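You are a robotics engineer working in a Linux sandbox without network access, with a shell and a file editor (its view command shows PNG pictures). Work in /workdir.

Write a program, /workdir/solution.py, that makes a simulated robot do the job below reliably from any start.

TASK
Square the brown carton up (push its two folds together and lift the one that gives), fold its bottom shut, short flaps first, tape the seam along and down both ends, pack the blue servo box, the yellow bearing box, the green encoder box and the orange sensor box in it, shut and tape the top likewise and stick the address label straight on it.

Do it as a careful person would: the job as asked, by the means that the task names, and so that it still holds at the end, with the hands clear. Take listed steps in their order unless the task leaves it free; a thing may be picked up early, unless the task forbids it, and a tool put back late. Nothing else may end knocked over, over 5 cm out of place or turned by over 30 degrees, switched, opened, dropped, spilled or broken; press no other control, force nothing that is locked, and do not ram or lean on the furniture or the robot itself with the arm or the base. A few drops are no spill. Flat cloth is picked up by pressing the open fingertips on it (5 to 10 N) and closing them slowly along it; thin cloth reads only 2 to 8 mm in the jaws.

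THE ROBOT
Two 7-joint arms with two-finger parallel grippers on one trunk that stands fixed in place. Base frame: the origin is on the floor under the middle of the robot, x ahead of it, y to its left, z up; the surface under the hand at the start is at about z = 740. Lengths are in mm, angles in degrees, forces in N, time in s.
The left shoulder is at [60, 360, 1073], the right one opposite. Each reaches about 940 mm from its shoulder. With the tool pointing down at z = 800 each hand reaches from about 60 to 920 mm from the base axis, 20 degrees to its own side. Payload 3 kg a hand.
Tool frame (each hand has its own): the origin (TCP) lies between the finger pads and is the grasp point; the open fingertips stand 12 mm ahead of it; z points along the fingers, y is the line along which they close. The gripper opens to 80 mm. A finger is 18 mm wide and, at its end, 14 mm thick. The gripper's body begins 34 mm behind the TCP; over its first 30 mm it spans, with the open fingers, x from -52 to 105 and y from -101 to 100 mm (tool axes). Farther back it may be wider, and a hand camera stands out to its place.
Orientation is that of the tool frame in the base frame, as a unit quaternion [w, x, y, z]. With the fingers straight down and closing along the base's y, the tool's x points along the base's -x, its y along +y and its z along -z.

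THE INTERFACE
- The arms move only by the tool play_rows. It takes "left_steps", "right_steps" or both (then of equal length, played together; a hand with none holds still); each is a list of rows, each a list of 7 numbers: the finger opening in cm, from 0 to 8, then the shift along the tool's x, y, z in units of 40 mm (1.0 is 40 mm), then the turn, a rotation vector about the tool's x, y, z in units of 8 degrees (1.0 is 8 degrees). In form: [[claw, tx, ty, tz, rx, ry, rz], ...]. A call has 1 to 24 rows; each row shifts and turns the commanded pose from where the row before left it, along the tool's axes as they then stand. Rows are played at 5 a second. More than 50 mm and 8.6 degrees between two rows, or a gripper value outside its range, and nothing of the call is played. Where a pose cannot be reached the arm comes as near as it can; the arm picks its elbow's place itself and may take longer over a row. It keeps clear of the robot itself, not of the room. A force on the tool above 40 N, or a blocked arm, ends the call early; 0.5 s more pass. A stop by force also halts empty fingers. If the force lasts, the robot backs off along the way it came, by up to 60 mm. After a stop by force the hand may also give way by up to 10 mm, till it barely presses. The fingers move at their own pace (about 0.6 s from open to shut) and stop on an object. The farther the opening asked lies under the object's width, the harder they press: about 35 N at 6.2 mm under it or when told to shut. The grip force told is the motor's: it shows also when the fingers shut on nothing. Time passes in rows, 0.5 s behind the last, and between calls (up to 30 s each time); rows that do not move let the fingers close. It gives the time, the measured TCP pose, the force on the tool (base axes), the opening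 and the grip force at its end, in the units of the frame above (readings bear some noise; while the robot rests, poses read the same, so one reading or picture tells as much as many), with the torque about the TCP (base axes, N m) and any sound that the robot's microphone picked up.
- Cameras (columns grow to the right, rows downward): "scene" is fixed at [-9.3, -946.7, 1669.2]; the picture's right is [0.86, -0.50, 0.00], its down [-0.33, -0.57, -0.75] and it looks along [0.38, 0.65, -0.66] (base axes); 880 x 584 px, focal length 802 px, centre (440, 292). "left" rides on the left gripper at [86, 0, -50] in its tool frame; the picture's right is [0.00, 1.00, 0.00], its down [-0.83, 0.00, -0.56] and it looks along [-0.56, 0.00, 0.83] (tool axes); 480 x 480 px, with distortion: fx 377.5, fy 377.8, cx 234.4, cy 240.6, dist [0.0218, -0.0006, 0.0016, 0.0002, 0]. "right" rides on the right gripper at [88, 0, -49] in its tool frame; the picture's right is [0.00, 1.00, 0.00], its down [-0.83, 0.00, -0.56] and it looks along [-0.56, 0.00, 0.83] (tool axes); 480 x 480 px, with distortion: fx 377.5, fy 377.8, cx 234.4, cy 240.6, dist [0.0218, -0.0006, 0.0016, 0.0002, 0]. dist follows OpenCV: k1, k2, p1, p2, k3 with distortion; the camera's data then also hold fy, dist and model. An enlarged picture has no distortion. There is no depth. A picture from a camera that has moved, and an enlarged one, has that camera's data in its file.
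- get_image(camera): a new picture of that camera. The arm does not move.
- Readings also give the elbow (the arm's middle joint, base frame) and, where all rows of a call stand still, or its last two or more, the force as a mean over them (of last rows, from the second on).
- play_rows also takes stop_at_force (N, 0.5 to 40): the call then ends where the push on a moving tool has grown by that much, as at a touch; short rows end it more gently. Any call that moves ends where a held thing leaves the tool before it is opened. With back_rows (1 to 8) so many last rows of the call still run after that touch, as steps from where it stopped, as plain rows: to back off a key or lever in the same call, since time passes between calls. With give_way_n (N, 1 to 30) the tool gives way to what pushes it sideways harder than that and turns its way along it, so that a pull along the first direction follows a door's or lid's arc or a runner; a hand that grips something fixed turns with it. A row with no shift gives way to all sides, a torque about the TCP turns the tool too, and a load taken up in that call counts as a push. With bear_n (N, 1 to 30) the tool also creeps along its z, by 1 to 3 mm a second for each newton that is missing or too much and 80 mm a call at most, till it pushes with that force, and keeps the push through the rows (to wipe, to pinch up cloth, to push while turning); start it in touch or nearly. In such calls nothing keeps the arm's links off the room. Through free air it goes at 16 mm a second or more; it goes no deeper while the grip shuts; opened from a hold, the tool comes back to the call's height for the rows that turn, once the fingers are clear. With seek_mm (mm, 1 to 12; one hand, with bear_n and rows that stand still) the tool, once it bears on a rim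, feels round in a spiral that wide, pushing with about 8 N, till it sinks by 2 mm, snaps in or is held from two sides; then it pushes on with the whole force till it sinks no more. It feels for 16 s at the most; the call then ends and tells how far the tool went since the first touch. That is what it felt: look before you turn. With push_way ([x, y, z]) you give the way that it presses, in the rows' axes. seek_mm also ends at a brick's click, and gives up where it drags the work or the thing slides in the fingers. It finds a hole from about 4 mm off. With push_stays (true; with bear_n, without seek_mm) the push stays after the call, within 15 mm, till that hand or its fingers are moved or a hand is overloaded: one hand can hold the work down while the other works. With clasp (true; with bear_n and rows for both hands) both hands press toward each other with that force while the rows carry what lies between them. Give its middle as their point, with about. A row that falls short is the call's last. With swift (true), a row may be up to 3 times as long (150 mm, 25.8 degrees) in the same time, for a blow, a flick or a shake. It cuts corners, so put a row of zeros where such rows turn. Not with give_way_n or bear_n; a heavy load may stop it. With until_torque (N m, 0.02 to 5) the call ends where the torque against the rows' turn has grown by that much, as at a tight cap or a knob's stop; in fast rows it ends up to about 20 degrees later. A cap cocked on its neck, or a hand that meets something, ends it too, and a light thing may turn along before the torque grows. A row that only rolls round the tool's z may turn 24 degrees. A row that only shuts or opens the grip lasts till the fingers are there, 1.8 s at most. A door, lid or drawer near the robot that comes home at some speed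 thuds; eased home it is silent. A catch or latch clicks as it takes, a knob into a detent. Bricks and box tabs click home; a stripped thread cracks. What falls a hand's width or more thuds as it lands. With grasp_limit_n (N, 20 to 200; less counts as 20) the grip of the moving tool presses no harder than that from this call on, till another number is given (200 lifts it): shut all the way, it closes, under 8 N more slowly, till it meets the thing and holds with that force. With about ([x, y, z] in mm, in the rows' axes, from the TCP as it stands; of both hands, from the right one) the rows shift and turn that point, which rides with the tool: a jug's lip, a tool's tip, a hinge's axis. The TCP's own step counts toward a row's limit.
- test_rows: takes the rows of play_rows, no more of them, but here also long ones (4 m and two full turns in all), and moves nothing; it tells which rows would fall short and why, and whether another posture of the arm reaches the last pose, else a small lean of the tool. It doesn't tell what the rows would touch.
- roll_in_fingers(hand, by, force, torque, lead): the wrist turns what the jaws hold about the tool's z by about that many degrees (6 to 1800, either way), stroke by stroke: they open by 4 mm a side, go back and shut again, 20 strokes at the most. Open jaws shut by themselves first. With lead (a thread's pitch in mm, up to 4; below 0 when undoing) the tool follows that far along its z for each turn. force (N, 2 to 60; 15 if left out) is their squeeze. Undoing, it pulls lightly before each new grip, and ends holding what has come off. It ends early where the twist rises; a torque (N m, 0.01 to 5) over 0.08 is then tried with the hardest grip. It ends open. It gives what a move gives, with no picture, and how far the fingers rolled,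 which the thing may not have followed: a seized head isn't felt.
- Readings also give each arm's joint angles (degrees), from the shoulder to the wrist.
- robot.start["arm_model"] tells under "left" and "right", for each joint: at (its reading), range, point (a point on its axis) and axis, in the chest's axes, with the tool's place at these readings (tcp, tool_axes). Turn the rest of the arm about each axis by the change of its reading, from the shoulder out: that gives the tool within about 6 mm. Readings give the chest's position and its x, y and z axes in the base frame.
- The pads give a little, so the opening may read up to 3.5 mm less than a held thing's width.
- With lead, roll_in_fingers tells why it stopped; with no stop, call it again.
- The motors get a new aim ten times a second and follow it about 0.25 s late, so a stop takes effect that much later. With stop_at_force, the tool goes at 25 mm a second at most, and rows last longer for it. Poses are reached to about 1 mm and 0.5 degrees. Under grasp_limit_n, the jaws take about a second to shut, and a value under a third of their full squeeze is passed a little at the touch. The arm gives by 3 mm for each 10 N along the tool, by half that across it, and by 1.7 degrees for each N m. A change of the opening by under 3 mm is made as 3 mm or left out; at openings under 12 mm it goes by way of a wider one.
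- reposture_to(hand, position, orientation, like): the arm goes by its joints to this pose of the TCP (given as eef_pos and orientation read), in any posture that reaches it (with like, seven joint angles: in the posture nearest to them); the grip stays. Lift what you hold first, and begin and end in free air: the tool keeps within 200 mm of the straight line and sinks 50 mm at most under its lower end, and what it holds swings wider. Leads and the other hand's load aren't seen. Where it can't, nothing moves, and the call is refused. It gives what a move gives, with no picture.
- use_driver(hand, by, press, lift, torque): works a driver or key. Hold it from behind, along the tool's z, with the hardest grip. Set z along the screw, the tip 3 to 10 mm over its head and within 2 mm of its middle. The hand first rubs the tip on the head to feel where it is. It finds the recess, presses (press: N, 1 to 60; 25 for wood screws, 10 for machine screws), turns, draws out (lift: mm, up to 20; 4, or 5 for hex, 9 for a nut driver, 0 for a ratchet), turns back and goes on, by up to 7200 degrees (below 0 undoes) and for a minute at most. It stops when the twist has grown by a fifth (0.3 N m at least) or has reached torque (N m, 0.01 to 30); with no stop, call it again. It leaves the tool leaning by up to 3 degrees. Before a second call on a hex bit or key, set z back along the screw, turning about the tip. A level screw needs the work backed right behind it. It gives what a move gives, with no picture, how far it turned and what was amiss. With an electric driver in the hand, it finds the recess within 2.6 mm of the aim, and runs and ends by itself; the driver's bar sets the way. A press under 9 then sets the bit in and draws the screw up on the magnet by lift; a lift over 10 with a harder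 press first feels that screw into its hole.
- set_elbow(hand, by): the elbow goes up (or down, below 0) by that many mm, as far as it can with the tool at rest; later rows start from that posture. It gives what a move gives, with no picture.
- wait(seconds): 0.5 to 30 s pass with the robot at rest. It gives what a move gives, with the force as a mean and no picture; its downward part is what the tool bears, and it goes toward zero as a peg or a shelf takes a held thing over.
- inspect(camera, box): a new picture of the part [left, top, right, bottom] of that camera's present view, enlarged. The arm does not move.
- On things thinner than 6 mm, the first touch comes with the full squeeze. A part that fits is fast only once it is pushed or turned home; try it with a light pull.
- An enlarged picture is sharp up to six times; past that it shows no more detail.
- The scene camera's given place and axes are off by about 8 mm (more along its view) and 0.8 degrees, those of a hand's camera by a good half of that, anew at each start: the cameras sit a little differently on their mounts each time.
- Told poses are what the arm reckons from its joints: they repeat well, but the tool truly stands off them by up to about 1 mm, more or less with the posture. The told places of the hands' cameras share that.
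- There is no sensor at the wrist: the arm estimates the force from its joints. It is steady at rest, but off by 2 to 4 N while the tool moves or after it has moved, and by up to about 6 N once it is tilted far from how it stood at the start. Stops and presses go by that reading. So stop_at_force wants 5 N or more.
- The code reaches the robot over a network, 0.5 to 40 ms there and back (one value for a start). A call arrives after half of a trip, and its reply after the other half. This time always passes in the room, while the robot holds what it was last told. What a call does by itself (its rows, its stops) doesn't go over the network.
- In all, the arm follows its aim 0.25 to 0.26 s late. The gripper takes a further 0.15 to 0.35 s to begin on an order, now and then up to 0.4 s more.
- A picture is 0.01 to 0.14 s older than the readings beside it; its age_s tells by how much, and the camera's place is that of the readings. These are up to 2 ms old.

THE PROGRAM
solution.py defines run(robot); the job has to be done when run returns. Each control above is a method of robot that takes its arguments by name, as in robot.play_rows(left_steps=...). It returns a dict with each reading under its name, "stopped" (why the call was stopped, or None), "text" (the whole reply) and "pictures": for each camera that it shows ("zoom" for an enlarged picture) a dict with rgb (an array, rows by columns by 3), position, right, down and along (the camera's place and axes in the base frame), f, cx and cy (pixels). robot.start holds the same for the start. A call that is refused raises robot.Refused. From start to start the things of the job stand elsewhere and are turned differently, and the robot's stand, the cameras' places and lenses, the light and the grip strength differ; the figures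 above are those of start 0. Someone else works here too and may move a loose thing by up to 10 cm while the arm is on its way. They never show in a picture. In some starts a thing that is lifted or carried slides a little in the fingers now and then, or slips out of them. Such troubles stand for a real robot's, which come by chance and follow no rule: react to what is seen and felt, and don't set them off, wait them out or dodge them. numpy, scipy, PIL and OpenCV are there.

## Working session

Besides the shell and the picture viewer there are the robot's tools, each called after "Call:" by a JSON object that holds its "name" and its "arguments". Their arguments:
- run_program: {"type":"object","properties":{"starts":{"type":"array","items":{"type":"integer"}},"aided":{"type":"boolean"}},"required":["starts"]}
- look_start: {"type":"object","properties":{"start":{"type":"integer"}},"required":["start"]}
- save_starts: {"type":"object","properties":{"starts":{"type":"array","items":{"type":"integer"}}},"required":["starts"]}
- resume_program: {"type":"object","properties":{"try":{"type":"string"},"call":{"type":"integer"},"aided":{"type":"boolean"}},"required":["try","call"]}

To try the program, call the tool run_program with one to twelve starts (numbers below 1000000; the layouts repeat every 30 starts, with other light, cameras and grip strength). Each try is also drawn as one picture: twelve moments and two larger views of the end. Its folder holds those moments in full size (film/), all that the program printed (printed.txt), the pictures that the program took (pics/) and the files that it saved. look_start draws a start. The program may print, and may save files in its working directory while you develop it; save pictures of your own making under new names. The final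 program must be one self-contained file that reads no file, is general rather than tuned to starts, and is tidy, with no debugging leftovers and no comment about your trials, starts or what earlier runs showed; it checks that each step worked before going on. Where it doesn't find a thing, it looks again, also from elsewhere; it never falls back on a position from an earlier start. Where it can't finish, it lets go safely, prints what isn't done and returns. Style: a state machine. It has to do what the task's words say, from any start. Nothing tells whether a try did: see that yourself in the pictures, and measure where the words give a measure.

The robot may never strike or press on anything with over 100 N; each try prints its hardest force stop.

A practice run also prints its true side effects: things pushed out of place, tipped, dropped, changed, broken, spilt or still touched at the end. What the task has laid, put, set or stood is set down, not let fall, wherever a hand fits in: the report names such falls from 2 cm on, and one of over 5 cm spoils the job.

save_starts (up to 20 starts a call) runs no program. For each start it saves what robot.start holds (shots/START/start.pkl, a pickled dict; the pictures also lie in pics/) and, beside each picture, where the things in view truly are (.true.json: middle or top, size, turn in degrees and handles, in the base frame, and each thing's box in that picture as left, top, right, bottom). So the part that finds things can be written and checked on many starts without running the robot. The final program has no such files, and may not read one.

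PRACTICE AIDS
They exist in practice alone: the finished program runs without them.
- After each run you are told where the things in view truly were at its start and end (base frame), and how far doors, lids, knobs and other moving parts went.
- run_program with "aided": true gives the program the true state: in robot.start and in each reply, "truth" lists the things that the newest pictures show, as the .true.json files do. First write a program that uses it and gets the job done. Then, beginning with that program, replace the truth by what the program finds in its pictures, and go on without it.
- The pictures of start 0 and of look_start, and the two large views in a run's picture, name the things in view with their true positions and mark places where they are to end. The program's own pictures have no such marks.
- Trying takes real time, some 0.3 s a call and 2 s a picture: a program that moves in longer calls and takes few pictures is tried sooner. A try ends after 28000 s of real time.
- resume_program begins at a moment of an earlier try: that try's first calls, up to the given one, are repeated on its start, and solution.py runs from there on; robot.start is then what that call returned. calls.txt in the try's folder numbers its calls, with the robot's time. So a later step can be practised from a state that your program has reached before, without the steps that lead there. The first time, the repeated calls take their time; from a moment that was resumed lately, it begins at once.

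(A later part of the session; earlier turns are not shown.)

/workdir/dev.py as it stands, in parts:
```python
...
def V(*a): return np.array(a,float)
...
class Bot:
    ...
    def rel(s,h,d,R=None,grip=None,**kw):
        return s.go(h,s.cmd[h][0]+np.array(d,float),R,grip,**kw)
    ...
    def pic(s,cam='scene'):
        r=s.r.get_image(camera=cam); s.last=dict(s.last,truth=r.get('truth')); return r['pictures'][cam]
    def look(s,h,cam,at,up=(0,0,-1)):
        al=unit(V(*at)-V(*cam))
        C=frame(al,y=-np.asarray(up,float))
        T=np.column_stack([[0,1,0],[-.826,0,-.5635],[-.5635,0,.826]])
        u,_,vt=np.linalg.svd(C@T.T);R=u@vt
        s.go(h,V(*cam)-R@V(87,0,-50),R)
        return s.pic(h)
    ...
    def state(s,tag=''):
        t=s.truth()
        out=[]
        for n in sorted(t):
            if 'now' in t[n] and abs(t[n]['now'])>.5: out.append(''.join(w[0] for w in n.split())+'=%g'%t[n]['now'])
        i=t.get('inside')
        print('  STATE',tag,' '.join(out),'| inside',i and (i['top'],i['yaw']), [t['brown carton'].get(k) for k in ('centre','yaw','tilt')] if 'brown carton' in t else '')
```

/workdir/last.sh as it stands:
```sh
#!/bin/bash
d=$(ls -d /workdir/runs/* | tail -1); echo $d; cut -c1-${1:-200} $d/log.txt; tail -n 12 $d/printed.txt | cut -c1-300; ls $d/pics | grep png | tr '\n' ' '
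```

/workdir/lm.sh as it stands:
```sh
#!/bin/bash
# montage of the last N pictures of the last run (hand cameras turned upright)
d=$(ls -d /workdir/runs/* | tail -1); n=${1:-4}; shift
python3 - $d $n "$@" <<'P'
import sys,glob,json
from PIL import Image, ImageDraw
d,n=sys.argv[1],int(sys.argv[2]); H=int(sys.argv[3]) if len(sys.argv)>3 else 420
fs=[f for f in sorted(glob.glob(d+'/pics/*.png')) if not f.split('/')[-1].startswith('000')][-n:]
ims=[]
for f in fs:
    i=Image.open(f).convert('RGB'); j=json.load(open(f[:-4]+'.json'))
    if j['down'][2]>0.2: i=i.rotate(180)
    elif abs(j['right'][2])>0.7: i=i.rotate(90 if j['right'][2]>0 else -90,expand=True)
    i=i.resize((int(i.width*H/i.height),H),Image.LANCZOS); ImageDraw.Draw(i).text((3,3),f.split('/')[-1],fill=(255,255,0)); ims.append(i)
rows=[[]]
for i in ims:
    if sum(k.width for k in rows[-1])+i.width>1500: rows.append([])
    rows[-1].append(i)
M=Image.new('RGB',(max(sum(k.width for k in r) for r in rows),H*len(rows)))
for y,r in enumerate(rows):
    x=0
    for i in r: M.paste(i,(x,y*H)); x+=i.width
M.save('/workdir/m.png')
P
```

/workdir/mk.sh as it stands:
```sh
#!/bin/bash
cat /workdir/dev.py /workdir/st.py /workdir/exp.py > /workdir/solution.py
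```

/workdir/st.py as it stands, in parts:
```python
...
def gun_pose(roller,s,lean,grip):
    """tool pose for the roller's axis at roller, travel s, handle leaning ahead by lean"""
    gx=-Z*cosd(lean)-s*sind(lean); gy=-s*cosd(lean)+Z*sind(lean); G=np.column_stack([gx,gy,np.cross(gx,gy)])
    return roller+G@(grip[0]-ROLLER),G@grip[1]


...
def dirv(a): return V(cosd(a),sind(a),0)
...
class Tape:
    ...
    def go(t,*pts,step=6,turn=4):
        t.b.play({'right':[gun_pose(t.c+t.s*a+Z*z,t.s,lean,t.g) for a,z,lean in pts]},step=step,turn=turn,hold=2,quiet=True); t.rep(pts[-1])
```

View /workdir/m.png

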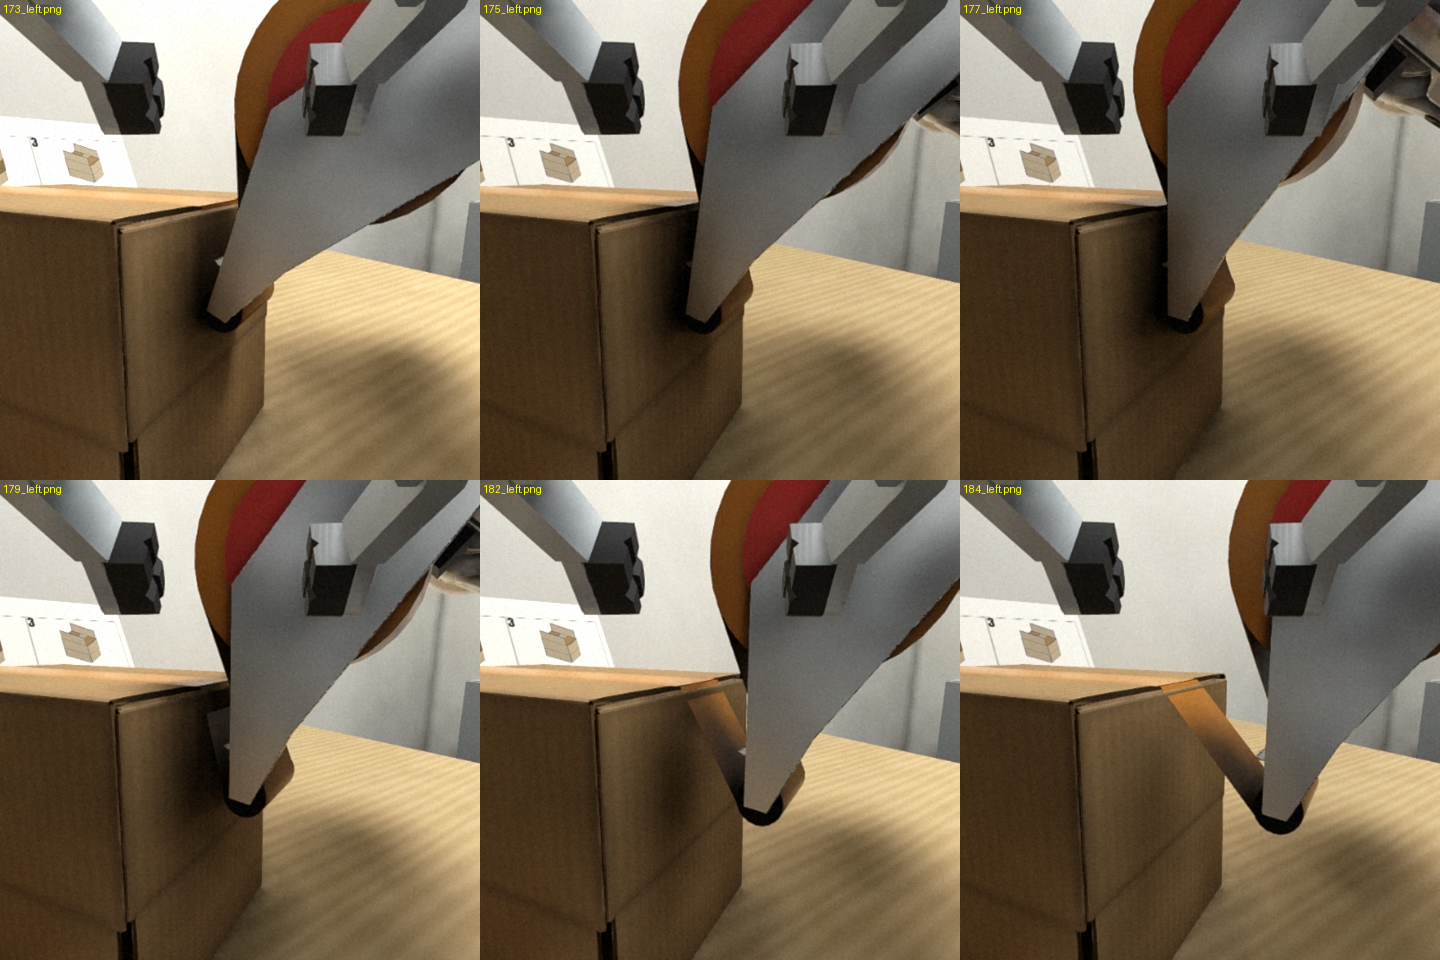

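```bash
cd /workdir; cat > exp.py <<'E'
def run(robot):
    b=Bot(robot)
    c=V(471,-192,924); s=dirv(-155); t=Tape(b,c,s); n=t.n; go=t.go
    b.cmd['left']=(b.cmd['left'][0]-Z*5,b.cmd['left'][1]); b.rel('left',[0,0,0],quiet=True)
    go((104,9,50)); go((108,7,55)); go((113,5,60)); go((117,0,65)); go((119,-8,68)); go((119,-20,70)); go((119,-35,70)); go((119,-55,70))
    go((127,-55,70))
    b.rel('left',Z*40,step=15,quiet=True)
    b.rel('left',Z*40-n*100,quiet=True)
    b.look('left',c+s*210-n*190+Z*20,c+s*125-Z*20)
    for p in ((135,-55,70),(160,-55,70),(190,-55,70),(190,-30,70),(210,-10,60),(210,0,35)):
        go(p); b.pic('left')
    b.state()
E
./mk.sh
```

```text
(no output)
```

Call:
{"name": "resume_program", "arguments": {"try": "029_start0", "call": 121, "aided": true}}

```text
start 0: the program ran to its end; ended at 248 s after 26 calls; force stops 0; side effects: sp gun is still touched; picture: runs/033_start0/film.png
truly, at the start (base frame, mm): blue servo box middle [451.0, 172.0, 769.0], turned -107.0 degrees; brown carton inside top [358.0, -162.0, 823.0], turned -86.0 degrees; yellow bearing box middle [423.0, 81.0, 763.0], turned -107.0 degrees; green encoder box middle [368.0, 197.0, 766.0], turned -107.0 degrees; orange sensor box middle [341.0, 106.0, 767.0], turned -107.0 degrees; address label middle [556.0, 138.0, 815.0], turned -76.0 degrees; label feeder middle [600.0, 149.0, 777.0], turned -76.0 degrees; picking board middle [391.0, 143.0, 744.0], turned -107.0 degrees; brown carton back top flap middle [506.0, -312.0, 751.0], turned to 0.0 degrees (shut 90.0, open 0.0); brown carton right top flap middle [504.0, -342.0, 745.0], turned to -0.0 degrees (shut 90.0, open 0.0); brown carton back wall middle [415.0, -318.0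, 751.0], turned to 178.0 degrees (shut 90.0, open 0.0); brown carton right wall middle [417.0, -349.0, 745.0], turned to 2.0 degrees (shut 90.0, open 0.0); carton leaflet middle [782.0, -169.0, 873.0], turned -86.0 degrees; red tape gun middle [435.0, -515.0, 769.0], turned -2.0 degrees; brown carton front top flap middle [494.0, -152.0, 742.0], turned to 0.0 degrees (shut 90.0, open 0.0); brown carton left top flap middle [488.0, -122.0, 748.0], turned to 0.0 degrees (shut 90.0, open 0.0)
truly, at the end (base frame, mm): brown carton middle [467.0, -102.0, 871.0], turned -156.0 degrees; brown carton inside top [500.0, -177.0, 916.0], turned -156.0 degrees; address label middle [556.0, 138.0, 815.0], turned -76.0 degrees; red tape gun middle [209.0, -292.0, 977.0], turned 45.0 degrees; brown carton right wall middle [398.0, -223.0, 871.0], turned to 89.9 degrees (shut 90.0, open 0.0); brown carton right bottom flap middle [435.0, -206.0, 918.0], turned to 90.0 degrees (shut 90.0, open 0.0); brown carton front bottom flap middle [483.0, -140.0, 922.0], turned to 90.3 degrees (shut 90.0, open 0.0); brown carton right top flap middle [397.0, -222.0, 784.0], turned to 0.0 degrees (shut 90.0, open 0.0); brown carton back bottom flap middle [516.0, -215.0, 922.0], turned to 90.3 degrees (shut 90.0, open 0.0); brown carton front top flap middle [467.0, -103.0, 780.0], turned to 1.2 degrees (shut 90.0, open 0.0); brown carton back wall middle [533.0, -252.0, 871.0], turned to 90.1 degrees (shut 90.0, open 0.0); brown carton back top flap middle [532.0, -251.0, 780.0], turned to 1.2 degrees (shut 90.0, open 0.0)
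truly, parts that move: brown carton back top flap turns from 90 (shut) to 0 (open) degrees: 0 at the start, 0 to 1.7 on the way, 1.2 at the end; brown carton right top flap turns from 90 (shut) to 0 (open) degrees: -0 at the start, -0 to -0 on the way, 0 at the end; brown carton back wall turns from 90 (shut) to 0 (open) degrees: 178 at the start, 90.1 to 178 on the way, 90.1 at the end; brown carton right wall turns from 90 (shut) to 0 (open) degrees: 2 at the start, 2 to 89.9 on the way, 89.9 at the end; brown carton front top flap turns from 90 (shut) to 0 (open) degrees: 0 at the start, 0 to 1.2 on the way, 1.2 at the end; brown carton left top flap turns from 90 (shut) to 0 (open) degrees: 0 at the start, 0 to 0 on the way, 0 at the end; brown carton right bottom flap turns from 90 (shut) to 0 (open) degrees: 89.7 at the start, 89.7 to 90 on the way, 90 at the end; brown carton front bottom flap turns from 90 (shut) to 0 (open) degrees: 90 at the start, 90 to 90.3 on the way, 90.3 at the end
```

```bash
cd /workdir; ./last.sh; ./lm.sh 7 370
```

```text
/workdir/runs/033_start0
(104, 9, 50) roller 101.6 11.9 F s 2.2 z 5.5 T 0.71 op 21.8 FL [1.7 0.8 9. ]
(108, 7, 55) roller 104.4 10.4 F s 2.0 z 4.6 T 0.99 op 22.1 FL [1.7 0.7 9.1]
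(113, 5, 60) roller 110.5 9.1 F s 2.9 z 5.1 T 1.07 op 22.2 FL [1.8 0.9 9. ]
(117, 0, 65) roller 114.7 5.1 F s 4.9 z 4.2 T 1.00 op 22.6 FL [1.8 0.9 9. ]
  ?? the right upper arm leant on something, up to 5 N 
(119, -8, 68) roller 116.7 -3.0 F s 1.8 z 6.0 T 1.14 op 23.4 FL [1.6 0.7 9. ]
(119, -20, 70) roller 117.2 -14.1 F s 4.4 z 5.1 T 1.16 op 24.6 FL [1.8 0.6 9. ]
(119, -35, 70) roller 117.4 -28.9 F s 4.2 z 7.3 T 1.40 op 26.3 FL [1.6 0.6 9. ]
(119, -55, 70) roller 116.9 -47.5 F s 3.7 z 5.1 T 1.38 op 28.7 FL [1.4 0.8 9.2]
  ?? the right upper arm leant on something, up to 14 N 
(127, -55, 70) roller 121.2 -48.0 F s -12.3 z 3.0 T 1.23 op 28.8 FL [1.7 0.8 9.1]
  ?? the right upper arm leant on something, up to 14 N 
  ?? the right upper arm leant on something, up to 15 N 
  ?? the right upper arm leant on something, up to 15 N 
237.8 l [ 273.7 -172.   969.9] err [0.  0.1 1.9] 0.4 F [ 1.9 -0.2  0.3] op 40.0 q [-34 -29 100 143 -27  -8  65]
  ?? the right upper arm leant on something, up to 28 N 
(135, -55, 70) roller 125.0 -49.2 F s -28.2 z -2.0 T 0.94 op 29.2 FL [ 1.5 -1.2 -0.1]
  ?? the right upper arm leant on something, up to 41 N 
  ?? hardest press of base, trunk or arm so far 34 N
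  ?? stops so far 1
  ?? stopped in row 3 (right hand) the arm was blocked; the commanded pose is now the measured one
  stopped: stopped in row 3 (right hand): the arm was blocked; the commanded pose is now the measured one
(160, -55, 70) roller 125.4 -42.6 F s -9.4 z 6.1 T 0.60 op 28.1 FL [ 0.7 -1.6 -0.2]
  ?? the right upper arm leant on something, up to 42 N 
  ?? heard snap
  ?? hardest press of base, trunk or arm so far 36 N
  ?? stops so far 2
  ?? stopped in row 6 (right hand) the arm was blocked; the commanded pose is now the measured one
  stopped: stopped in row 6 (right hand): the arm was blocked; the commanded pose is now the measured one
(190, -55, 70) roller 148.1 -45.8 F s 3.2 z -2.4 T -0.42 op 24.6 FL [ 0.8 -1.3 -0.7]
  ?? the right upper arm leant on something, up to 29 N 
  ?? hardest press of base, trunk or arm so far 36 N
  ?? stops so far 2
(190, -30, 70) roller 183.4 -30.8 F s -21.6 z -14.9 T -0.59 op 22.4 FL [1.2 0.4 0.5]
  !! right hand out of reach, approached as far as the arm can row 1 (row 1: the arm would meet the robot's body; short by 5.0 mm and 1.0 degrees)
  ?? the right upper arm leant on something, up to 23 N 
  ?? hardest press of base, trunk or arm so far 36 N
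  ?? stops so far 2
(210, -10, 60) roller 183.5 -30.7 F s -21.3 z -14.8 T -0.58 op 22.3 FL [1.3 0.2 0.5]
  !! right hand out of reach, approached as far as the arm can row 1 (row 1: the arm would meet the robot's body; short by 6.0 mm and 2.0 degrees)
  ?? the right upper arm leant on something, up to 22 N 
  ?? hardest press of base, trunk or arm so far 36 N
  ?? stops so far 2
(210, 0, 35) roller 183.3 -30.4 F s -21.3 z -14.8 T -0.55 op 22.3 FL [1.3 0.3 0.3]
  STATE  bbf=90.3 btf=1.2 bw=90.1 fbf=90.3 ftf=1.2 lbf=90 lw=89.9 rbf=90 rw=89.9 | inside None [[467.0, -102.0, 871.0], -156.0, 90]
173_left.png 175_left.png 177_left.png 180_left.png 182_left.png 184_left.png 186_left.png 
```

View /workdir/m.png

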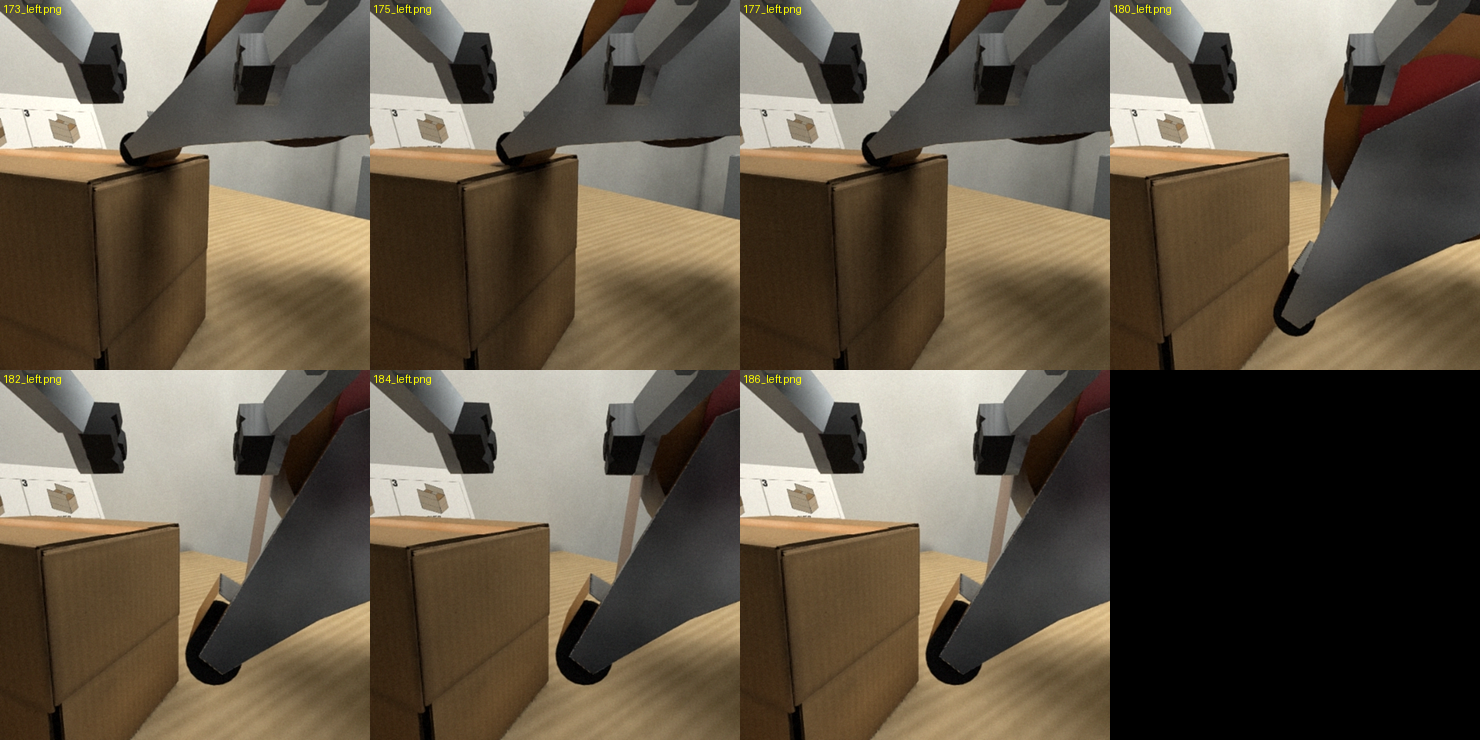

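```bash
cd /workdir
cat > exp.py <<'E'
def run(robot):
    b=Bot(robot)
    c=V(471,-192,924); s=dirv(-155); t=Tape(b,c,s); n=t.n; go=t.go
    b.cmd['left']=(b.cmd['left'][0]-Z*5,b.cmd['left'][1]); b.rel('left',[0,0,0],quiet=True)
    go((112,10,50)); go((119,7,52)); go((120,2,52)); go((118,-6,52)); go((118,-20,52)); go((118,-35,52)); go((118,-55,52))
    go((127,-55,52))
    b.rel('left',Z*40,step=15,quiet=True)
    b.rel('left',Z*40-n*100,quiet=True)
    b.look('left',c+s*210-n*190+Z*20,c+s*125-Z*20)
    for p in ((135,-55,52),(150,-50,45),(170,-40,40),(180,0,30),(180,30,20),(180,60,10)):
        go(p); b.pic('left')
    b.rel('left',Z*100,quiet=True)
    b.look('left',c-s*170-n*220+Z*120,c-s*114-Z*20)
    b.state()
E
./mk.sh
```

```text
(no output)
```

Call:
{"name": "resume_program", "arguments": {"try": "029_start0", "call": 121, "aided": true}}

```text
start 0: the program ran to its end; ended at 252 s after 28 calls; force stops 0; side effects: sp gun is still touched; picture: runs/034_start0/film.png
truly, at the start (base frame, mm): blue servo box middle [451.0, 172.0, 769.0], turned -107.0 degrees; brown carton inside top [358.0, -162.0, 823.0], turned -86.0 degrees; yellow bearing box middle [423.0, 81.0, 763.0], turned -107.0 degrees; green encoder box middle [368.0, 197.0, 766.0], turned -107.0 degrees; orange sensor box middle [341.0, 106.0, 767.0], turned -107.0 degrees; address label middle [556.0, 138.0, 815.0], turned -76.0 degrees; label feeder middle [600.0, 149.0, 777.0], turned -76.0 degrees; picking board middle [391.0, 143.0, 744.0], turned -107.0 degrees; brown carton back top flap middle [506.0, -312.0, 751.0], turned to 0.0 degrees (shut 90.0, open 0.0); brown carton right top flap middle [504.0, -342.0, 745.0], turned to -0.0 degrees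 (shut 90.0, open 0.0); brown carton back wall middle [415.0, -318.0, 751.0], turned to 178.0 degrees (shut 90.0, open 0.0); brown carton right wall middle [417.0, -349.0, 745.0], turned to 2.0 degrees (shut 90.0, open 0.0); carton leaflet middle [782.0, -169.0, 873.0], turned -86.0 degrees; red tape gun middle [435.0, -515.0, 769.0], turned -2.0 degrees; brown carton front top flap middle [494.0, -152.0, 742.0], turned to 0.0 degrees (shut 90.0, open 0.0); brown carton left top flap middle [488.0, -122.0, 748.0], turned to 0.0 degrees (shut 90.0, open 0.0)
truly, at the end (base frame, mm): brown carton middle [456.0, -102.0, 871.0], turned -148.0 degrees; blue servo box middle [451.0, 172.0, 769.0], turned -107.0 degrees; brown carton inside top [499.0, -172.0, 916.0], turned -148.0 degrees; yellow bearing box middle [423.0, 81.0, 763.0], turned -107.0 degrees; green encoder box middle [368.0, 197.0, 766.0], turned -107.0 degrees; orange sensor box middle [341.0, 106.0, 767.0], turned -107.0 degrees; address label middle [556.0, 138.0, 815.0], turned -76.0 degrees; red tape gun middle [332.0, -259.0, 1130.0], turned 16.0 degrees; brown carton left bottom flap middle [560.0, -134.0, 918.0], turned to 90.0 degrees (shut 90.0, open 0.0); brown carton front bottom flap middle [478.0, -137.0, 922.0], turned to 90.3 degrees (shut 90.0, open 0.0); brown carton left wall middle [594.0, -113.0, 871.0], turned to 89.9 degrees (shut 90.0, open 0.0); brown carton back bottom flap middle [521.0, -207.0, 922.0], turned to 90.2 degrees (shut 90.0, open 0.0); brown carton right bottom flap middle [439.0, -210.0, 918.0], turned to 90.0 degrees (shut 90.0, open 0.0); brown carton left top flap middle [594.0, -113.0, 784.0], turned to -0.0 degrees (shut 90.0, open 0.0); brown carton back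 wall middle [543.0, -241.0, 871.0], turned to 90.1 degrees (shut 90.0, open 0.0); brown carton front top flap middle [456.0, -103.0, 780.0], turned to 0.5 degrees (shut 90.0, open 0.0)
truly, parts that move: brown carton back top flap turns from 90 (shut) to 0 (open) degrees: 0 at the start, 0 to 1.7 on the way, 0.9 at the end; brown carton right top flap turns from 90 (shut) to 0 (open) degrees: -0 at the start, -0 to -0 on the way, 0 at the end; brown carton back wall turns from 90 (shut) to 0 (open) degrees: 178 at the start, 90.1 to 178 on the way, 90.1 at the end; brown carton right wall turns from 90 (shut) to 0 (open) degrees: 2 at the start, 2 to 89.9 on the way, 89.9 at the end; brown carton front top flap turns from 90 (shut) to 0 (open) degrees: 0 at the start, 0 to 0.5 on the way, 0.5 at the end; brown carton left top flap turns from 90 (shut) to 0 (open) degrees: 0 at the start, 0 to 0 on the way, -0 at the end; brown carton front bottom flap turns from 90 (shut) to 0 (open) degrees: 90.3 at the start, 90.3 to 90.3 on the way, 90.3 at the end; brown carton right bottom flap turns from 90 (shut) to 0 (open) degrees: 90 at the start, 90 to 90 on the way, 90 at the end
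```

```bash
cd /workdir; ./last.sh; ./lm.sh 8 370
```

```text
/workdir/runs/034_start0
(112, 10, 50) roller 110.6 11.9 F s 3.1 z 3.7 T 0.56 op 22.0 FL [1.9 0.3 8.9]
(119, 7, 52) roller 120.8 5.5 F s 4.8 z 1.7 T 0.01 op 21.8 FL [1.8 0.5 8.9]
(120, 2, 52) roller 121.1 5.4 F s 15.4 z 14.4 T 0.34 op 21.8 FL [2.5 0.3 8.5]
(118, -6, 52) roller 118.4 0.8 F s 18.1 z 20.7 T 0.83 op 22.3 FL [4.8 2.7 8.9]
(118, -20, 52) roller 118.0 -13.0 F s 19.4 z 17.1 T 1.03 op 24.2 FL [5.2 2.  9.8]
(118, -35, 52) roller 118.0 -27.6 F s 22.4 z 18.5 T 1.10 op 26.2 FL [ 7.   2.2 10.3]
(118, -55, 52) roller 116.6 -47.3 F s 20.4 z 15.5 T 1.24 op 29.0 FL [ 7.1  1.3 10.6]
  ?? heard snap
(127, -55, 52) roller 128.0 -56.4 F s 2.7 z -2.2 T -0.39 op 22.7 FL [ 5.2  0.9 11.2]
235.0 l [ 273.7 -172.   969.9] err [0.1 0.3 1.1] 0.5 F [ 3.  -1.7  0.5] op 40.0 q [-33 -29 100 143 -23  -8  62]
(135, -55, 52) roller 135.0 -56.1 F s 3.0 z -2.8 T -0.43 op 22.7 FL [ 2.2 -1.7  0.6]
(150, -50, 45) roller 150.1 -50.9 F s 3.2 z -2.9 T -0.24 op 22.2 FL [ 3.  -1.4 -0.1]
(170, -40, 40) roller 170.3 -41.2 F s 4.4 z -3.5 T -0.07 op 22.1 FL [ 2.3 -1.   0.6]
(180, 0, 30) roller 180.1 -1.2 F s 3.2 z -2.8 T -0.24 op 22.1 FL [ 1.9 -0.6  0.7]
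(180, 30, 20) roller 180.0 28.8 F s 3.1 z -3.3 T -0.12 op 22.0 FL [1.5 0.7 0.6]
(180, 60, 10) roller 179.3 58.5 F s 4.1 z -3.4 T -0.12 op 21.8 FL [2.  0.7 1.1]
251.9 l [ 550.7  -18.8 1033.8] err [1.1 0.4 1.1] 0.2 F [ 2.  -0.2 -1. ] op 40.0 q [ 35   8   0 120  27  38 -63]
  STATE  bbf=90.2 bw=90.1 fbf=90.3 lbf=90 lw=89.9 rbf=90 rw=89.9 | inside ([499.0, -172.0, 916.0], -148.0) [[456.0, -102.0, 871.0], -148.0, 90]
173_left.png 175_left.png 177_left.png 179_left.png 182_left.png 184_left.png 186_left.png 189_left.png 
```

View /workdir/m.png

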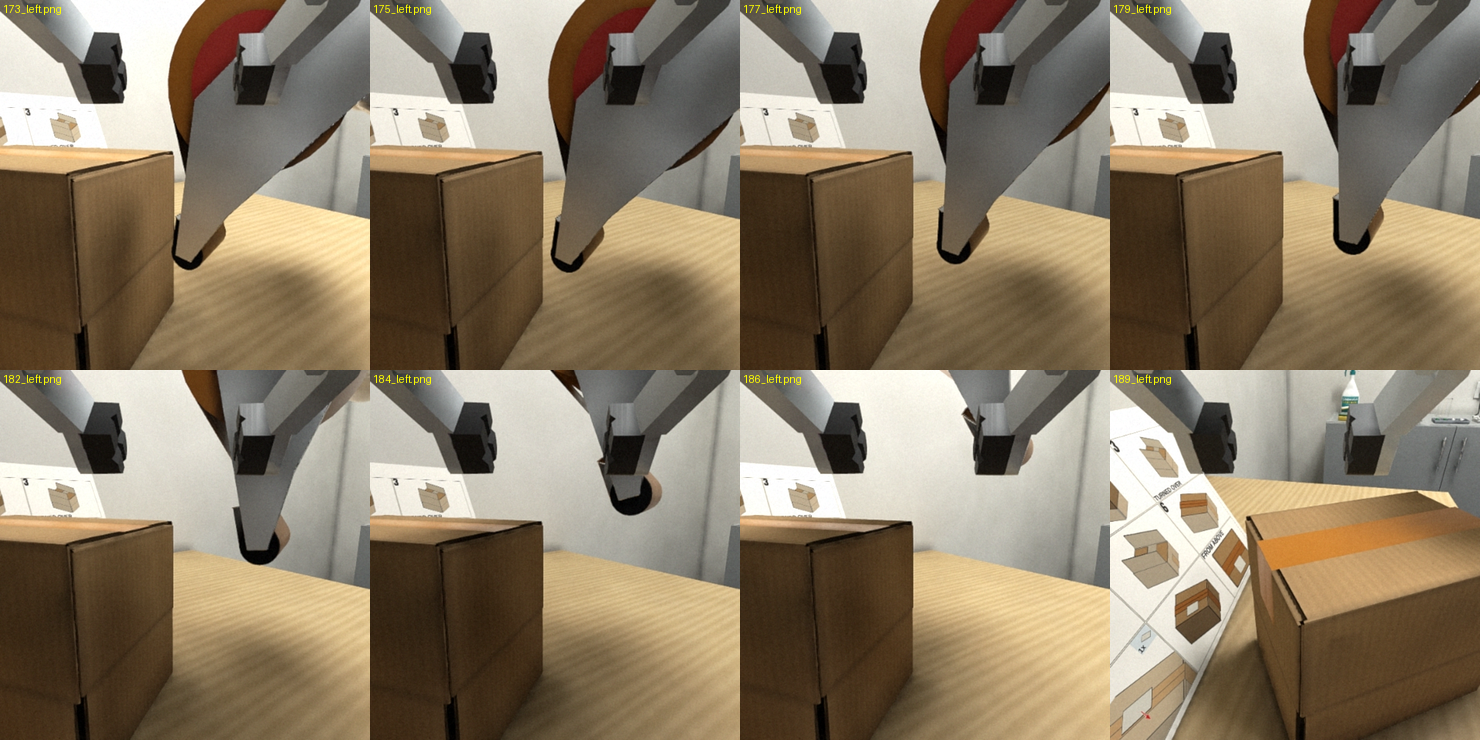

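```bash
cd /workdir
cat > exp.py <<'E'
def run(robot):
    b=Bot(robot)
    c=V(471,-192,924); s=dirv(-155); t=Tape(b,c,s); n=t.n; go=t.go
    go((-40,11,30))
    b.rel('left',Z*40,step=15,quiet=True)
    b.rel('left',Z*40-n*100,quiet=True)
    b.look('left',c-s*40-n*230+Z*150,c-Z*0)
    for ps in ([(-40,40,30)],[(-10,40,30),(-10,11,30),(10,11,30),(10,25,30)],[(10,25,-25),(10,11,-25),(40,11,-25),(40,25,-25)],[(40,25,30),(40,12.5,30),(70,12.5,30),(70,25,30)],[(70,50,30)],[(70,70,30)],[(70,90,30)],[(70,120,30)]):
        for p in ps: go(p)
        b.pic('left')
    b.state()
E
./mk.sh
```

```text
(no output)
```

Call:
{"name": "resume_program", "arguments": {"try": "029_start0", "call": 117, "aided": true}}

```text
start 0: the program ran to its end; ended at 257 s after 32 calls; force stops 0; side effects: sp gun is still touched; picture: runs/035_start0/film.png
truly, at the start (base frame, mm): blue servo box middle [451.0, 172.0, 769.0], turned -107.0 degrees; brown carton inside top [358.0, -162.0, 823.0], turned -86.0 degrees; yellow bearing box middle [423.0, 81.0, 763.0], turned -107.0 degrees; green encoder box middle [368.0, 197.0, 766.0], turned -107.0 degrees; orange sensor box middle [341.0, 106.0, 767.0], turned -107.0 degrees; address label middle [556.0, 138.0, 815.0], turned -76.0 degrees; label feeder middle [600.0, 149.0, 777.0], turned -76.0 degrees; picking board middle [391.0, 143.0, 744.0], turned -107.0 degrees; brown carton back top flap middle [506.0, -312.0, 751.0], turned to 0.0 degrees (shut 90.0, open 0.0); brown carton right top flap middle [504.0, -342.0, 745.0], turned to -0.0 degrees (shut 90.0, open 0.0); brown carton back wall middle [415.0, -318.0, 751.0], turned to 178.0 degrees (shut 90.0, open 0.0); brown carton right wall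 middle [417.0, -349.0, 745.0], turned to 2.0 degrees (shut 90.0, open 0.0); carton leaflet middle [782.0, -169.0, 873.0], turned -86.0 degrees; red tape gun middle [435.0, -515.0, 769.0], turned -2.0 degrees; brown carton front top flap middle [494.0, -152.0, 742.0], turned to 0.0 degrees (shut 90.0, open 0.0); brown carton left top flap middle [488.0, -122.0, 748.0], turned to 0.0 degrees (shut 90.0, open 0.0)
truly, at the end (base frame, mm): brown carton middle [436.0, -117.0, 871.0], turned -155.0 degrees; blue servo box middle [451.0, 172.0, 769.0], turned -107.0 degrees; brown carton inside top [471.0, -191.0, 916.0], turned -155.0 degrees; yellow bearing box middle [423.0, 81.0, 763.0], turned -107.0 degrees; green encoder box middle [368.0, 197.0, 766.0], turned -107.0 degrees; orange sensor box middle [341.0, 106.0, 767.0], turned -107.0 degrees; red tape gun middle [384.0, -233.0, 1190.0], turned 25.0 degrees; brown carton front bottom flap middle [454.0, -154.0, 922.0], turned to 90.3 degrees (shut 90.0, open 0.0); brown carton left bottom flap middle [535.0, -162.0, 918.0], turned to 90.0 degrees (shut 90.0, open 0.0); brown carton right bottom flap middle [406.0, -221.0, 918.0], turned to 90.0 degrees (shut 90.0, open 0.0); brown carton back bottom flap middle [488.0, -229.0, 922.0], turned to 90.3 degrees (shut 90.0, open 0.0); brown carton left wall middle [572.0, -145.0, 871.0], turned to 89.9 degrees (shut 90.0, open 0.0); brown carton right wall middle [369.0, -238.0, 871.0], turned to 89.9 degrees (shut 90.0, open 0.0); brown carton front top flap middle [437.0, -118.0, 780.0], turned to 1.1 degrees (shut 90.0, open 0.0); brown carton back wall middle [505.0, -266.0, 871.0], turned to 90.1 degrees (shut 90.0, open 0.0); brown carton left top flap middle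 [572.0, -145.0, 784.0], turned to -0.0 degrees (shut 90.0, open 0.0)
truly, parts that move: brown carton back top flap turns from 90 (shut) to 0 (open) degrees: 0 at the start, 0 to 1.7 on the way, 1.5 at the end; brown carton right top flap turns from 90 (shut) to 0 (open) degrees: -0 at the start, -0 to -0 on the way, 0 at the end; brown carton back wall turns from 90 (shut) to 0 (open) degrees: 178 at the start, 90.1 to 178 on the way, 90.1 at the end; brown carton right wall turns from 90 (shut) to 0 (open) degrees: 2 at the start, 2 to 89.9 on the way, 89.9 at the end; brown carton front top flap turns from 90 (shut) to 0 (open) degrees: 0 at the start, 0 to 1.2 on the way, 1.1 at the end; brown carton left top flap turns from 90 (shut) to 0 (open) degrees: 0 at the start, 0 to 0 on the way, -0 at the end; brown carton right bottom flap turns from 90 (shut) to 0 (open) degrees: 89.7 at the start, 89.7 to 90.1 on the way, 90 at the end; brown carton front bottom flap turns from 90 (shut) to 0 (open) degrees: 90 at the start, 90 to 90.3 on the way, 90.3 at the end
```

```bash
cd /workdir; ./last.sh; ./lm.sh 8 370
```

```text
/workdir/runs/035_start0
(-40, 11, 30) roller -40.6 12.6 F s 3.7 z 10.8 T 0.71 op 22.0 FL [2.  0.7 9.1]
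214.7 l [ 436.1  -62.8 1061.9] err [ 0.9  0.9 -3.2] 0.7 F [ 3.3 -1.1 -1.3] op 40.0 q [-45  43  98 129 -47  44   3]
(-40, 40, 30) roller -36.4 35.6 F s 3.6 z -4.0 T -0.16 op 21.8 FL [ 2.5  0.  -0.6]
(-10, 40, 30) roller -7.4 35.7 F s 3.4 z -2.4 T -0.04 op 21.8 FL [ 2.4 -0.1 -0.6]
  ?? heard rip
(-10, 11, 30) roller -10.8 12.9 F s 4.9 z 11.4 T 0.46 op 21.8 FL [ 2.3  0.  -0.6]
  ?? heard rip
(10, 11, 30) roller 6.4 12.6 F s 1.3 z 9.3 T 0.87 op 21.8 FL [2.6 0.2 0. ]
(10, 25, 30) roller 13.5 20.5 F s 3.0 z -4.2 T -0.22 op 21.8 FL [ 2.5  0.1 -0.1]
  ?? heard rip
(10, 25, -25) roller 12.7 21.4 F s 2.9 z -2.7 T -0.11 op 21.8 FL [ 2.9 -0.6 -0.1]
  ?? heard rip
(10, 11, -25) roller 16.0 11.9 F s 3.6 z 4.7 T -0.77 op 21.8 FL [ 2.9 -0.6  0. ]
  ?? heard rip
(40, 11, -25) roller 45.5 11.7 F s 2.7 z 3.6 T -0.61 op 21.8 FL [ 3.  -0.5  0. ]
(40, 25, -25) roller 42.4 21.4 F s 3.5 z -3.5 T -0.01 op 21.8 FL [ 2.8 -0.6  0. ]
  ?? heard rip
  ?? heard rip
(40, 25, 30) roller 43.6 21.9 F s 3.8 z -3.5 T -0.18 op 22.0 FL [ 0.5 -1.   1. ]
(40, 12.5, 30) roller 42.2 11.2 F s 3.9 z 4.6 T 0.20 op 21.8 FL [ 0.8 -1.1  0.9]
  ?? heard rip
(70, 12.5, 30) roller 71.7 10.9 F s 3.6 z 2.5 T 0.12 op 21.8 FL [ 0.6 -1.1  0.8]
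(70, 25, 30) roller 74.3 21.7 F s 4.6 z -3.6 T -0.22 op 21.8 FL [ 0.5 -1.2  0.9]
(70, 50, 30) roller 73.3 46.8 F s 3.4 z -4.0 T -0.09 op 21.8 FL [ 0.6 -1.2  0.9]
(70, 70, 30) roller 72.5 66.8 F s 3.2 z -3.8 T -0.10 op 21.8 FL [ 1.  -1.2  0.7]
(70, 90, 30) roller 72.4 86.9 F s 3.4 z -2.9 T -0.09 op 21.8 FL [ 0.9 -1.3  0.7]
  ?? heard snap
(70, 120, 30) roller 72.0 116.8 F s 3.5 z -3.8 T -0.28 op 21.8 FL [ 1.1 -1.3  0.8]
  STATE  bbf=90.3 bw=90.1 fbf=90.3 ftf=1.1 lbf=90 lw=89.9 rbf=90 rw=89.9 | inside ([471.0, -191.0, 916.0], -155.0) [[436.0, -117.0, 871.0], -155.0, 90]
158_left.png 161_left.png 166_left.png 173_left.png 180_left.png 182_left.png 184_left.png 187_left.png 189_left.png 
```

View /workdir/m.png

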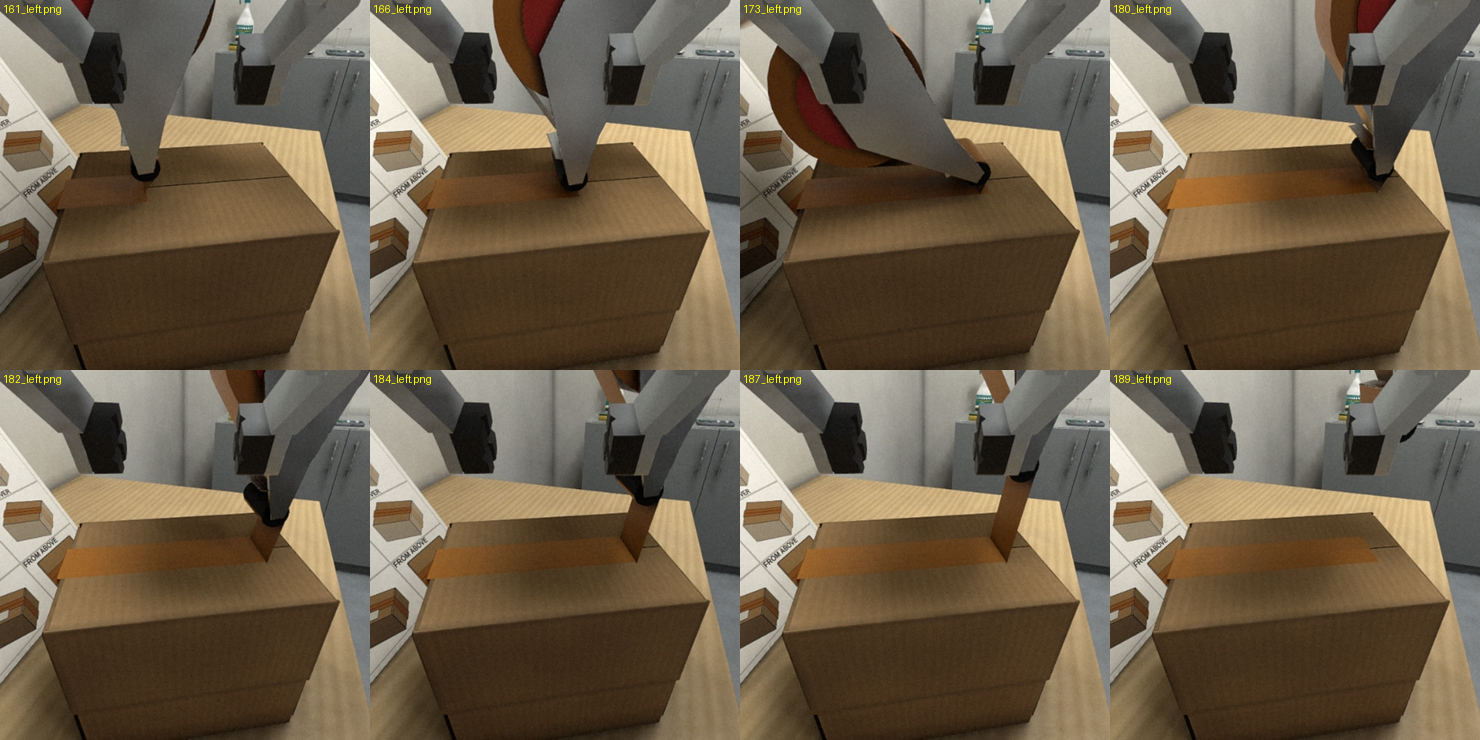

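```bash
cd /workdir
cat > exp.py <<'E'
def run(robot):
    b=Bot(robot)
    c=V(470.5,-191,924); s=dirv(-155); t=Tape(b,c,s); n=t.n; go=t.go
    b.cmd['right']=gun_pose(c+s*40+Z*10,s,45,t.g)
    for p in ((60,10,45),(80,10,45),(100,10,45),(110,10,50),(117,7,55),(121,4,58),(122,-2,60),(120,-10,62),(120,-20,62),(120,-30,62),(120,-40,62),(120,-50,62),(120,-50,55),(120,-60,55),(130,-55,55)): go(p)
    b.rel('left',Z*40,step=15,quiet=True)
    b.rel('left',Z*40-n*100,quiet=True)
    b.look('left',c+s*210-n*190+Z*20,c+s*125-Z*20)
    for p in ((160,-40,45),(180,20,30),(180,80,10)):
        go(p); b.pic('left')
    b.state()
E
./mk.sh
```

```text
(no output)
```

Call:
{"name": "resume_program", "arguments": {"try": "029_start0", "call": 119, "aided": true}}

```text
start 0: the program ran to its end; ended at 253 s after 25 calls; force stops 0; side effects: sp gun is still touched; picture: runs/036_start0/film.png
truly, at the start (base frame, mm): blue servo box middle [451.0, 172.0, 769.0], turned -107.0 degrees; brown carton inside top [358.0, -162.0, 823.0], turned -86.0 degrees; yellow bearing box middle [423.0, 81.0, 763.0], turned -107.0 degrees; green encoder box middle [368.0, 197.0, 766.0], turned -107.0 degrees; orange sensor box middle [341.0, 106.0, 767.0], turned -107.0 degrees; address label middle [556.0, 138.0, 815.0], turned -76.0 degrees; label feeder middle [600.0, 149.0, 777.0], turned -76.0 degrees; picking board middle [391.0, 143.0, 744.0], turned -107.0 degrees; brown carton back top flap middle [506.0, -312.0, 751.0], turned to 0.0 degrees (shut 90.0, open 0.0); brown carton right top flap middle [504.0, -342.0, 745.0], turned to -0.0 degrees (shut 90.0, open 0.0); brown carton back wall middle [415.0, -318.0, 751.0], turned to 178.0 degrees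 (shut 90.0, open 0.0); brown carton right wall middle [417.0, -349.0, 745.0], turned to 2.0 degrees (shut 90.0, open 0.0); carton leaflet middle [782.0, -169.0, 873.0], turned -86.0 degrees; red tape gun middle [435.0, -515.0, 769.0], turned -2.0 degrees; brown carton front top flap middle [494.0, -152.0, 742.0], turned to 0.0 degrees (shut 90.0, open 0.0); brown carton left top flap middle [488.0, -122.0, 748.0], turned to 0.0 degrees (shut 90.0, open 0.0)
truly, at the end (base frame, mm): brown carton middle [437.0, -117.0, 871.0], turned -155.0 degrees; blue servo box middle [451.0, 172.0, 769.0], turned -107.0 degrees; brown carton inside top [471.0, -191.0, 916.0], turned -155.0 degrees; yellow bearing box middle [423.0, 81.0, 763.0], turned -107.0 degrees; green encoder box middle [368.0, 197.0, 766.0], turned -107.0 degrees; orange sensor box middle [341.0, 106.0, 767.0], turned -107.0 degrees; address label middle [556.0, 138.0, 815.0], turned -76.0 degrees; red tape gun middle [331.0, -256.0, 1152.0], turned 29.0 degrees; brown carton right bottom flap middle [407.0, -221.0, 918.0], turned to 90.0 degrees (shut 90.0, open 0.0); brown carton right wall middle [370.0, -239.0, 871.0], turned to 89.9 degrees (shut 90.0, open 0.0); brown carton front bottom flap middle [454.0, -154.0, 922.0], turned to 90.3 degrees (shut 90.0, open 0.0); brown carton right top flap middle [370.0, -238.0, 784.0], turned to 0.0 degrees (shut 90.0, open 0.0); brown carton back bottom flap middle [489.0, -229.0, 922.0], turned to 90.2 degrees (shut 90.0, open 0.0); brown carton front top flap middle [437.0, -118.0, 780.0], turned to 1.0 degrees (shut 90.0, open 0.0); brown carton back wall middle [506.0, -266.0, 871.0], turned to 90.1 degrees (shut 90.0, open 0.0); brown carton back top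 flap middle [505.0, -265.0, 780.0], turned to 1.3 degrees (shut 90.0, open 0.0)
truly, parts that move: brown carton back top flap turns from 90 (shut) to 0 (open) degrees: 0 at the start, 0 to 1.7 on the way, 1.3 at the end; brown carton right top flap turns from 90 (shut) to 0 (open) degrees: -0 at the start, -0 to -0 on the way, 0 at the end; brown carton back wall turns from 90 (shut) to 0 (open) degrees: 178 at the start, 90.1 to 178 on the way, 90.1 at the end; brown carton right wall turns from 90 (shut) to 0 (open) degrees: 2 at the start, 2 to 89.9 on the way, 89.9 at the end; brown carton front top flap turns from 90 (shut) to 0 (open) degrees: 0 at the start, 0 to 1 on the way, 1 at the end; brown carton left top flap turns from 90 (shut) to 0 (open) degrees: 0 at the start, 0 to 0 on the way, 0 at the end; brown carton front bottom flap turns from 90 (shut) to 0 (open) degrees: 90.3 at the start, 90.3 to 90.3 on the way, 90.3 at the end; brown carton right bottom flap turns from 90 (shut) to 0 (open) degrees: 90 at the start, 90 to 90 on the way, 90 at the end
```

```bash
cd /workdir; ./last.sh; ./lm.sh 4 370
```

```text
/workdir/runs/036_start0
  ?? heard rip
(60, 10, 45) roller 61.8 12.1 F s 3.8 z 2.8 T 0.34 op 22.0 FL [1.8 0.6 9. ]
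  ?? heard rip
(80, 10, 45) roller 82.6 12.3 F s 1.9 z 2.5 T 0.47 op 22.0 FL [1.7 0.8 9.1]
  ?? heard rip
(100, 10, 45) roller 103.0 12.1 F s 3.7 z 3.6 T 0.33 op 22.0 FL [1.7 0.6 9. ]
(110, 10, 50) roller 113.7 11.2 F s 5.8 z 2.6 T 0.25 op 21.8 FL [1.8 1.1 9.1]
(117, 7, 55) roller 121.5 6.4 F s 2.3 z -3.5 T -0.31 op 21.8 FL [1.7 1.  9.2]
(121, 4, 58) roller 125.4 4.4 F s 3.4 z -3.1 T -0.29 op 21.8 FL [1.7 0.8 9.3]
(122, -2, 60) roller 126.5 -1.3 F s 4.2 z -2.0 T -0.38 op 21.8 FL [1.9 0.8 9.3]
  ?? heard rip
(120, -10, 62) roller 126.3 -11.4 F s 7.3 z -1.1 T -0.74 op 21.8 FL [2.2 0.5 8.9]
(120, -20, 62) roller 126.0 -21.0 F s 6.8 z -3.1 T -0.82 op 21.8 FL [2.2 0.8 8.9]
  ?? heard rip
(120, -30, 62) roller 126.2 -30.6 F s 5.9 z -1.1 T -0.78 op 21.8 FL [2.  0.2 8.9]
(120, -40, 62) roller 126.1 -39.6 F s 5.9 z -3.3 T -0.74 op 21.8 FL [2.1 0.3 9. ]
(120, -50, 62) roller 126.3 -50.0 F s 5.6 z -4.2 T -0.86 op 21.8 FL [2.1 0.3 9.1]
(120, -50, 55) roller 125.9 -49.6 F s 6.0 z -3.3 T -0.56 op 21.8 FL [2.3 0.2 8.5]
(120, -60, 55) roller 125.9 -59.7 F s 5.2 z -2.6 T -0.66 op 21.8 FL [2.1 0.3 8.5]
(130, -55, 55) roller 133.7 -53.0 F s 2.8 z -3.4 T -0.26 op 21.8 FL [2.1 0.4 8.6]
242.2 l [ 273.2 -171.   969.9] err [ 0.3  0.1 -3.7] 0.4 F [1.8 0.2 1. ] op 40.0 q [-34 -30 102 144 -20  -9  60]
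(160, -40, 45) roller 164.6 -38.4 F s 3.9 z -2.5 T -0.28 op 21.8 FL [0.6 0.2 0.3]
(180, 20, 30) roller 183.1 22.1 F s 4.0 z -3.2 T -0.19 op 21.8 FL [ 1.9 -0.1  1.4]
  ?? heard snap
(180, 80, 10) roller 182.0 82.3 F s 3.4 z -3.5 T -0.06 op 21.8 FL [ 1.9 -0.2  1.5]
  STATE  bbf=90.2 btf=1.3 bw=90.1 fbf=90.3 ftf=1 rbf=90 rw=89.9 | inside ([471.0, -191.0, 916.0], -155.0) [[437.0, -117.0, 871.0], -155.0, 90]
178_left.png 180_left.png 182_left.png 184_left.png 
```

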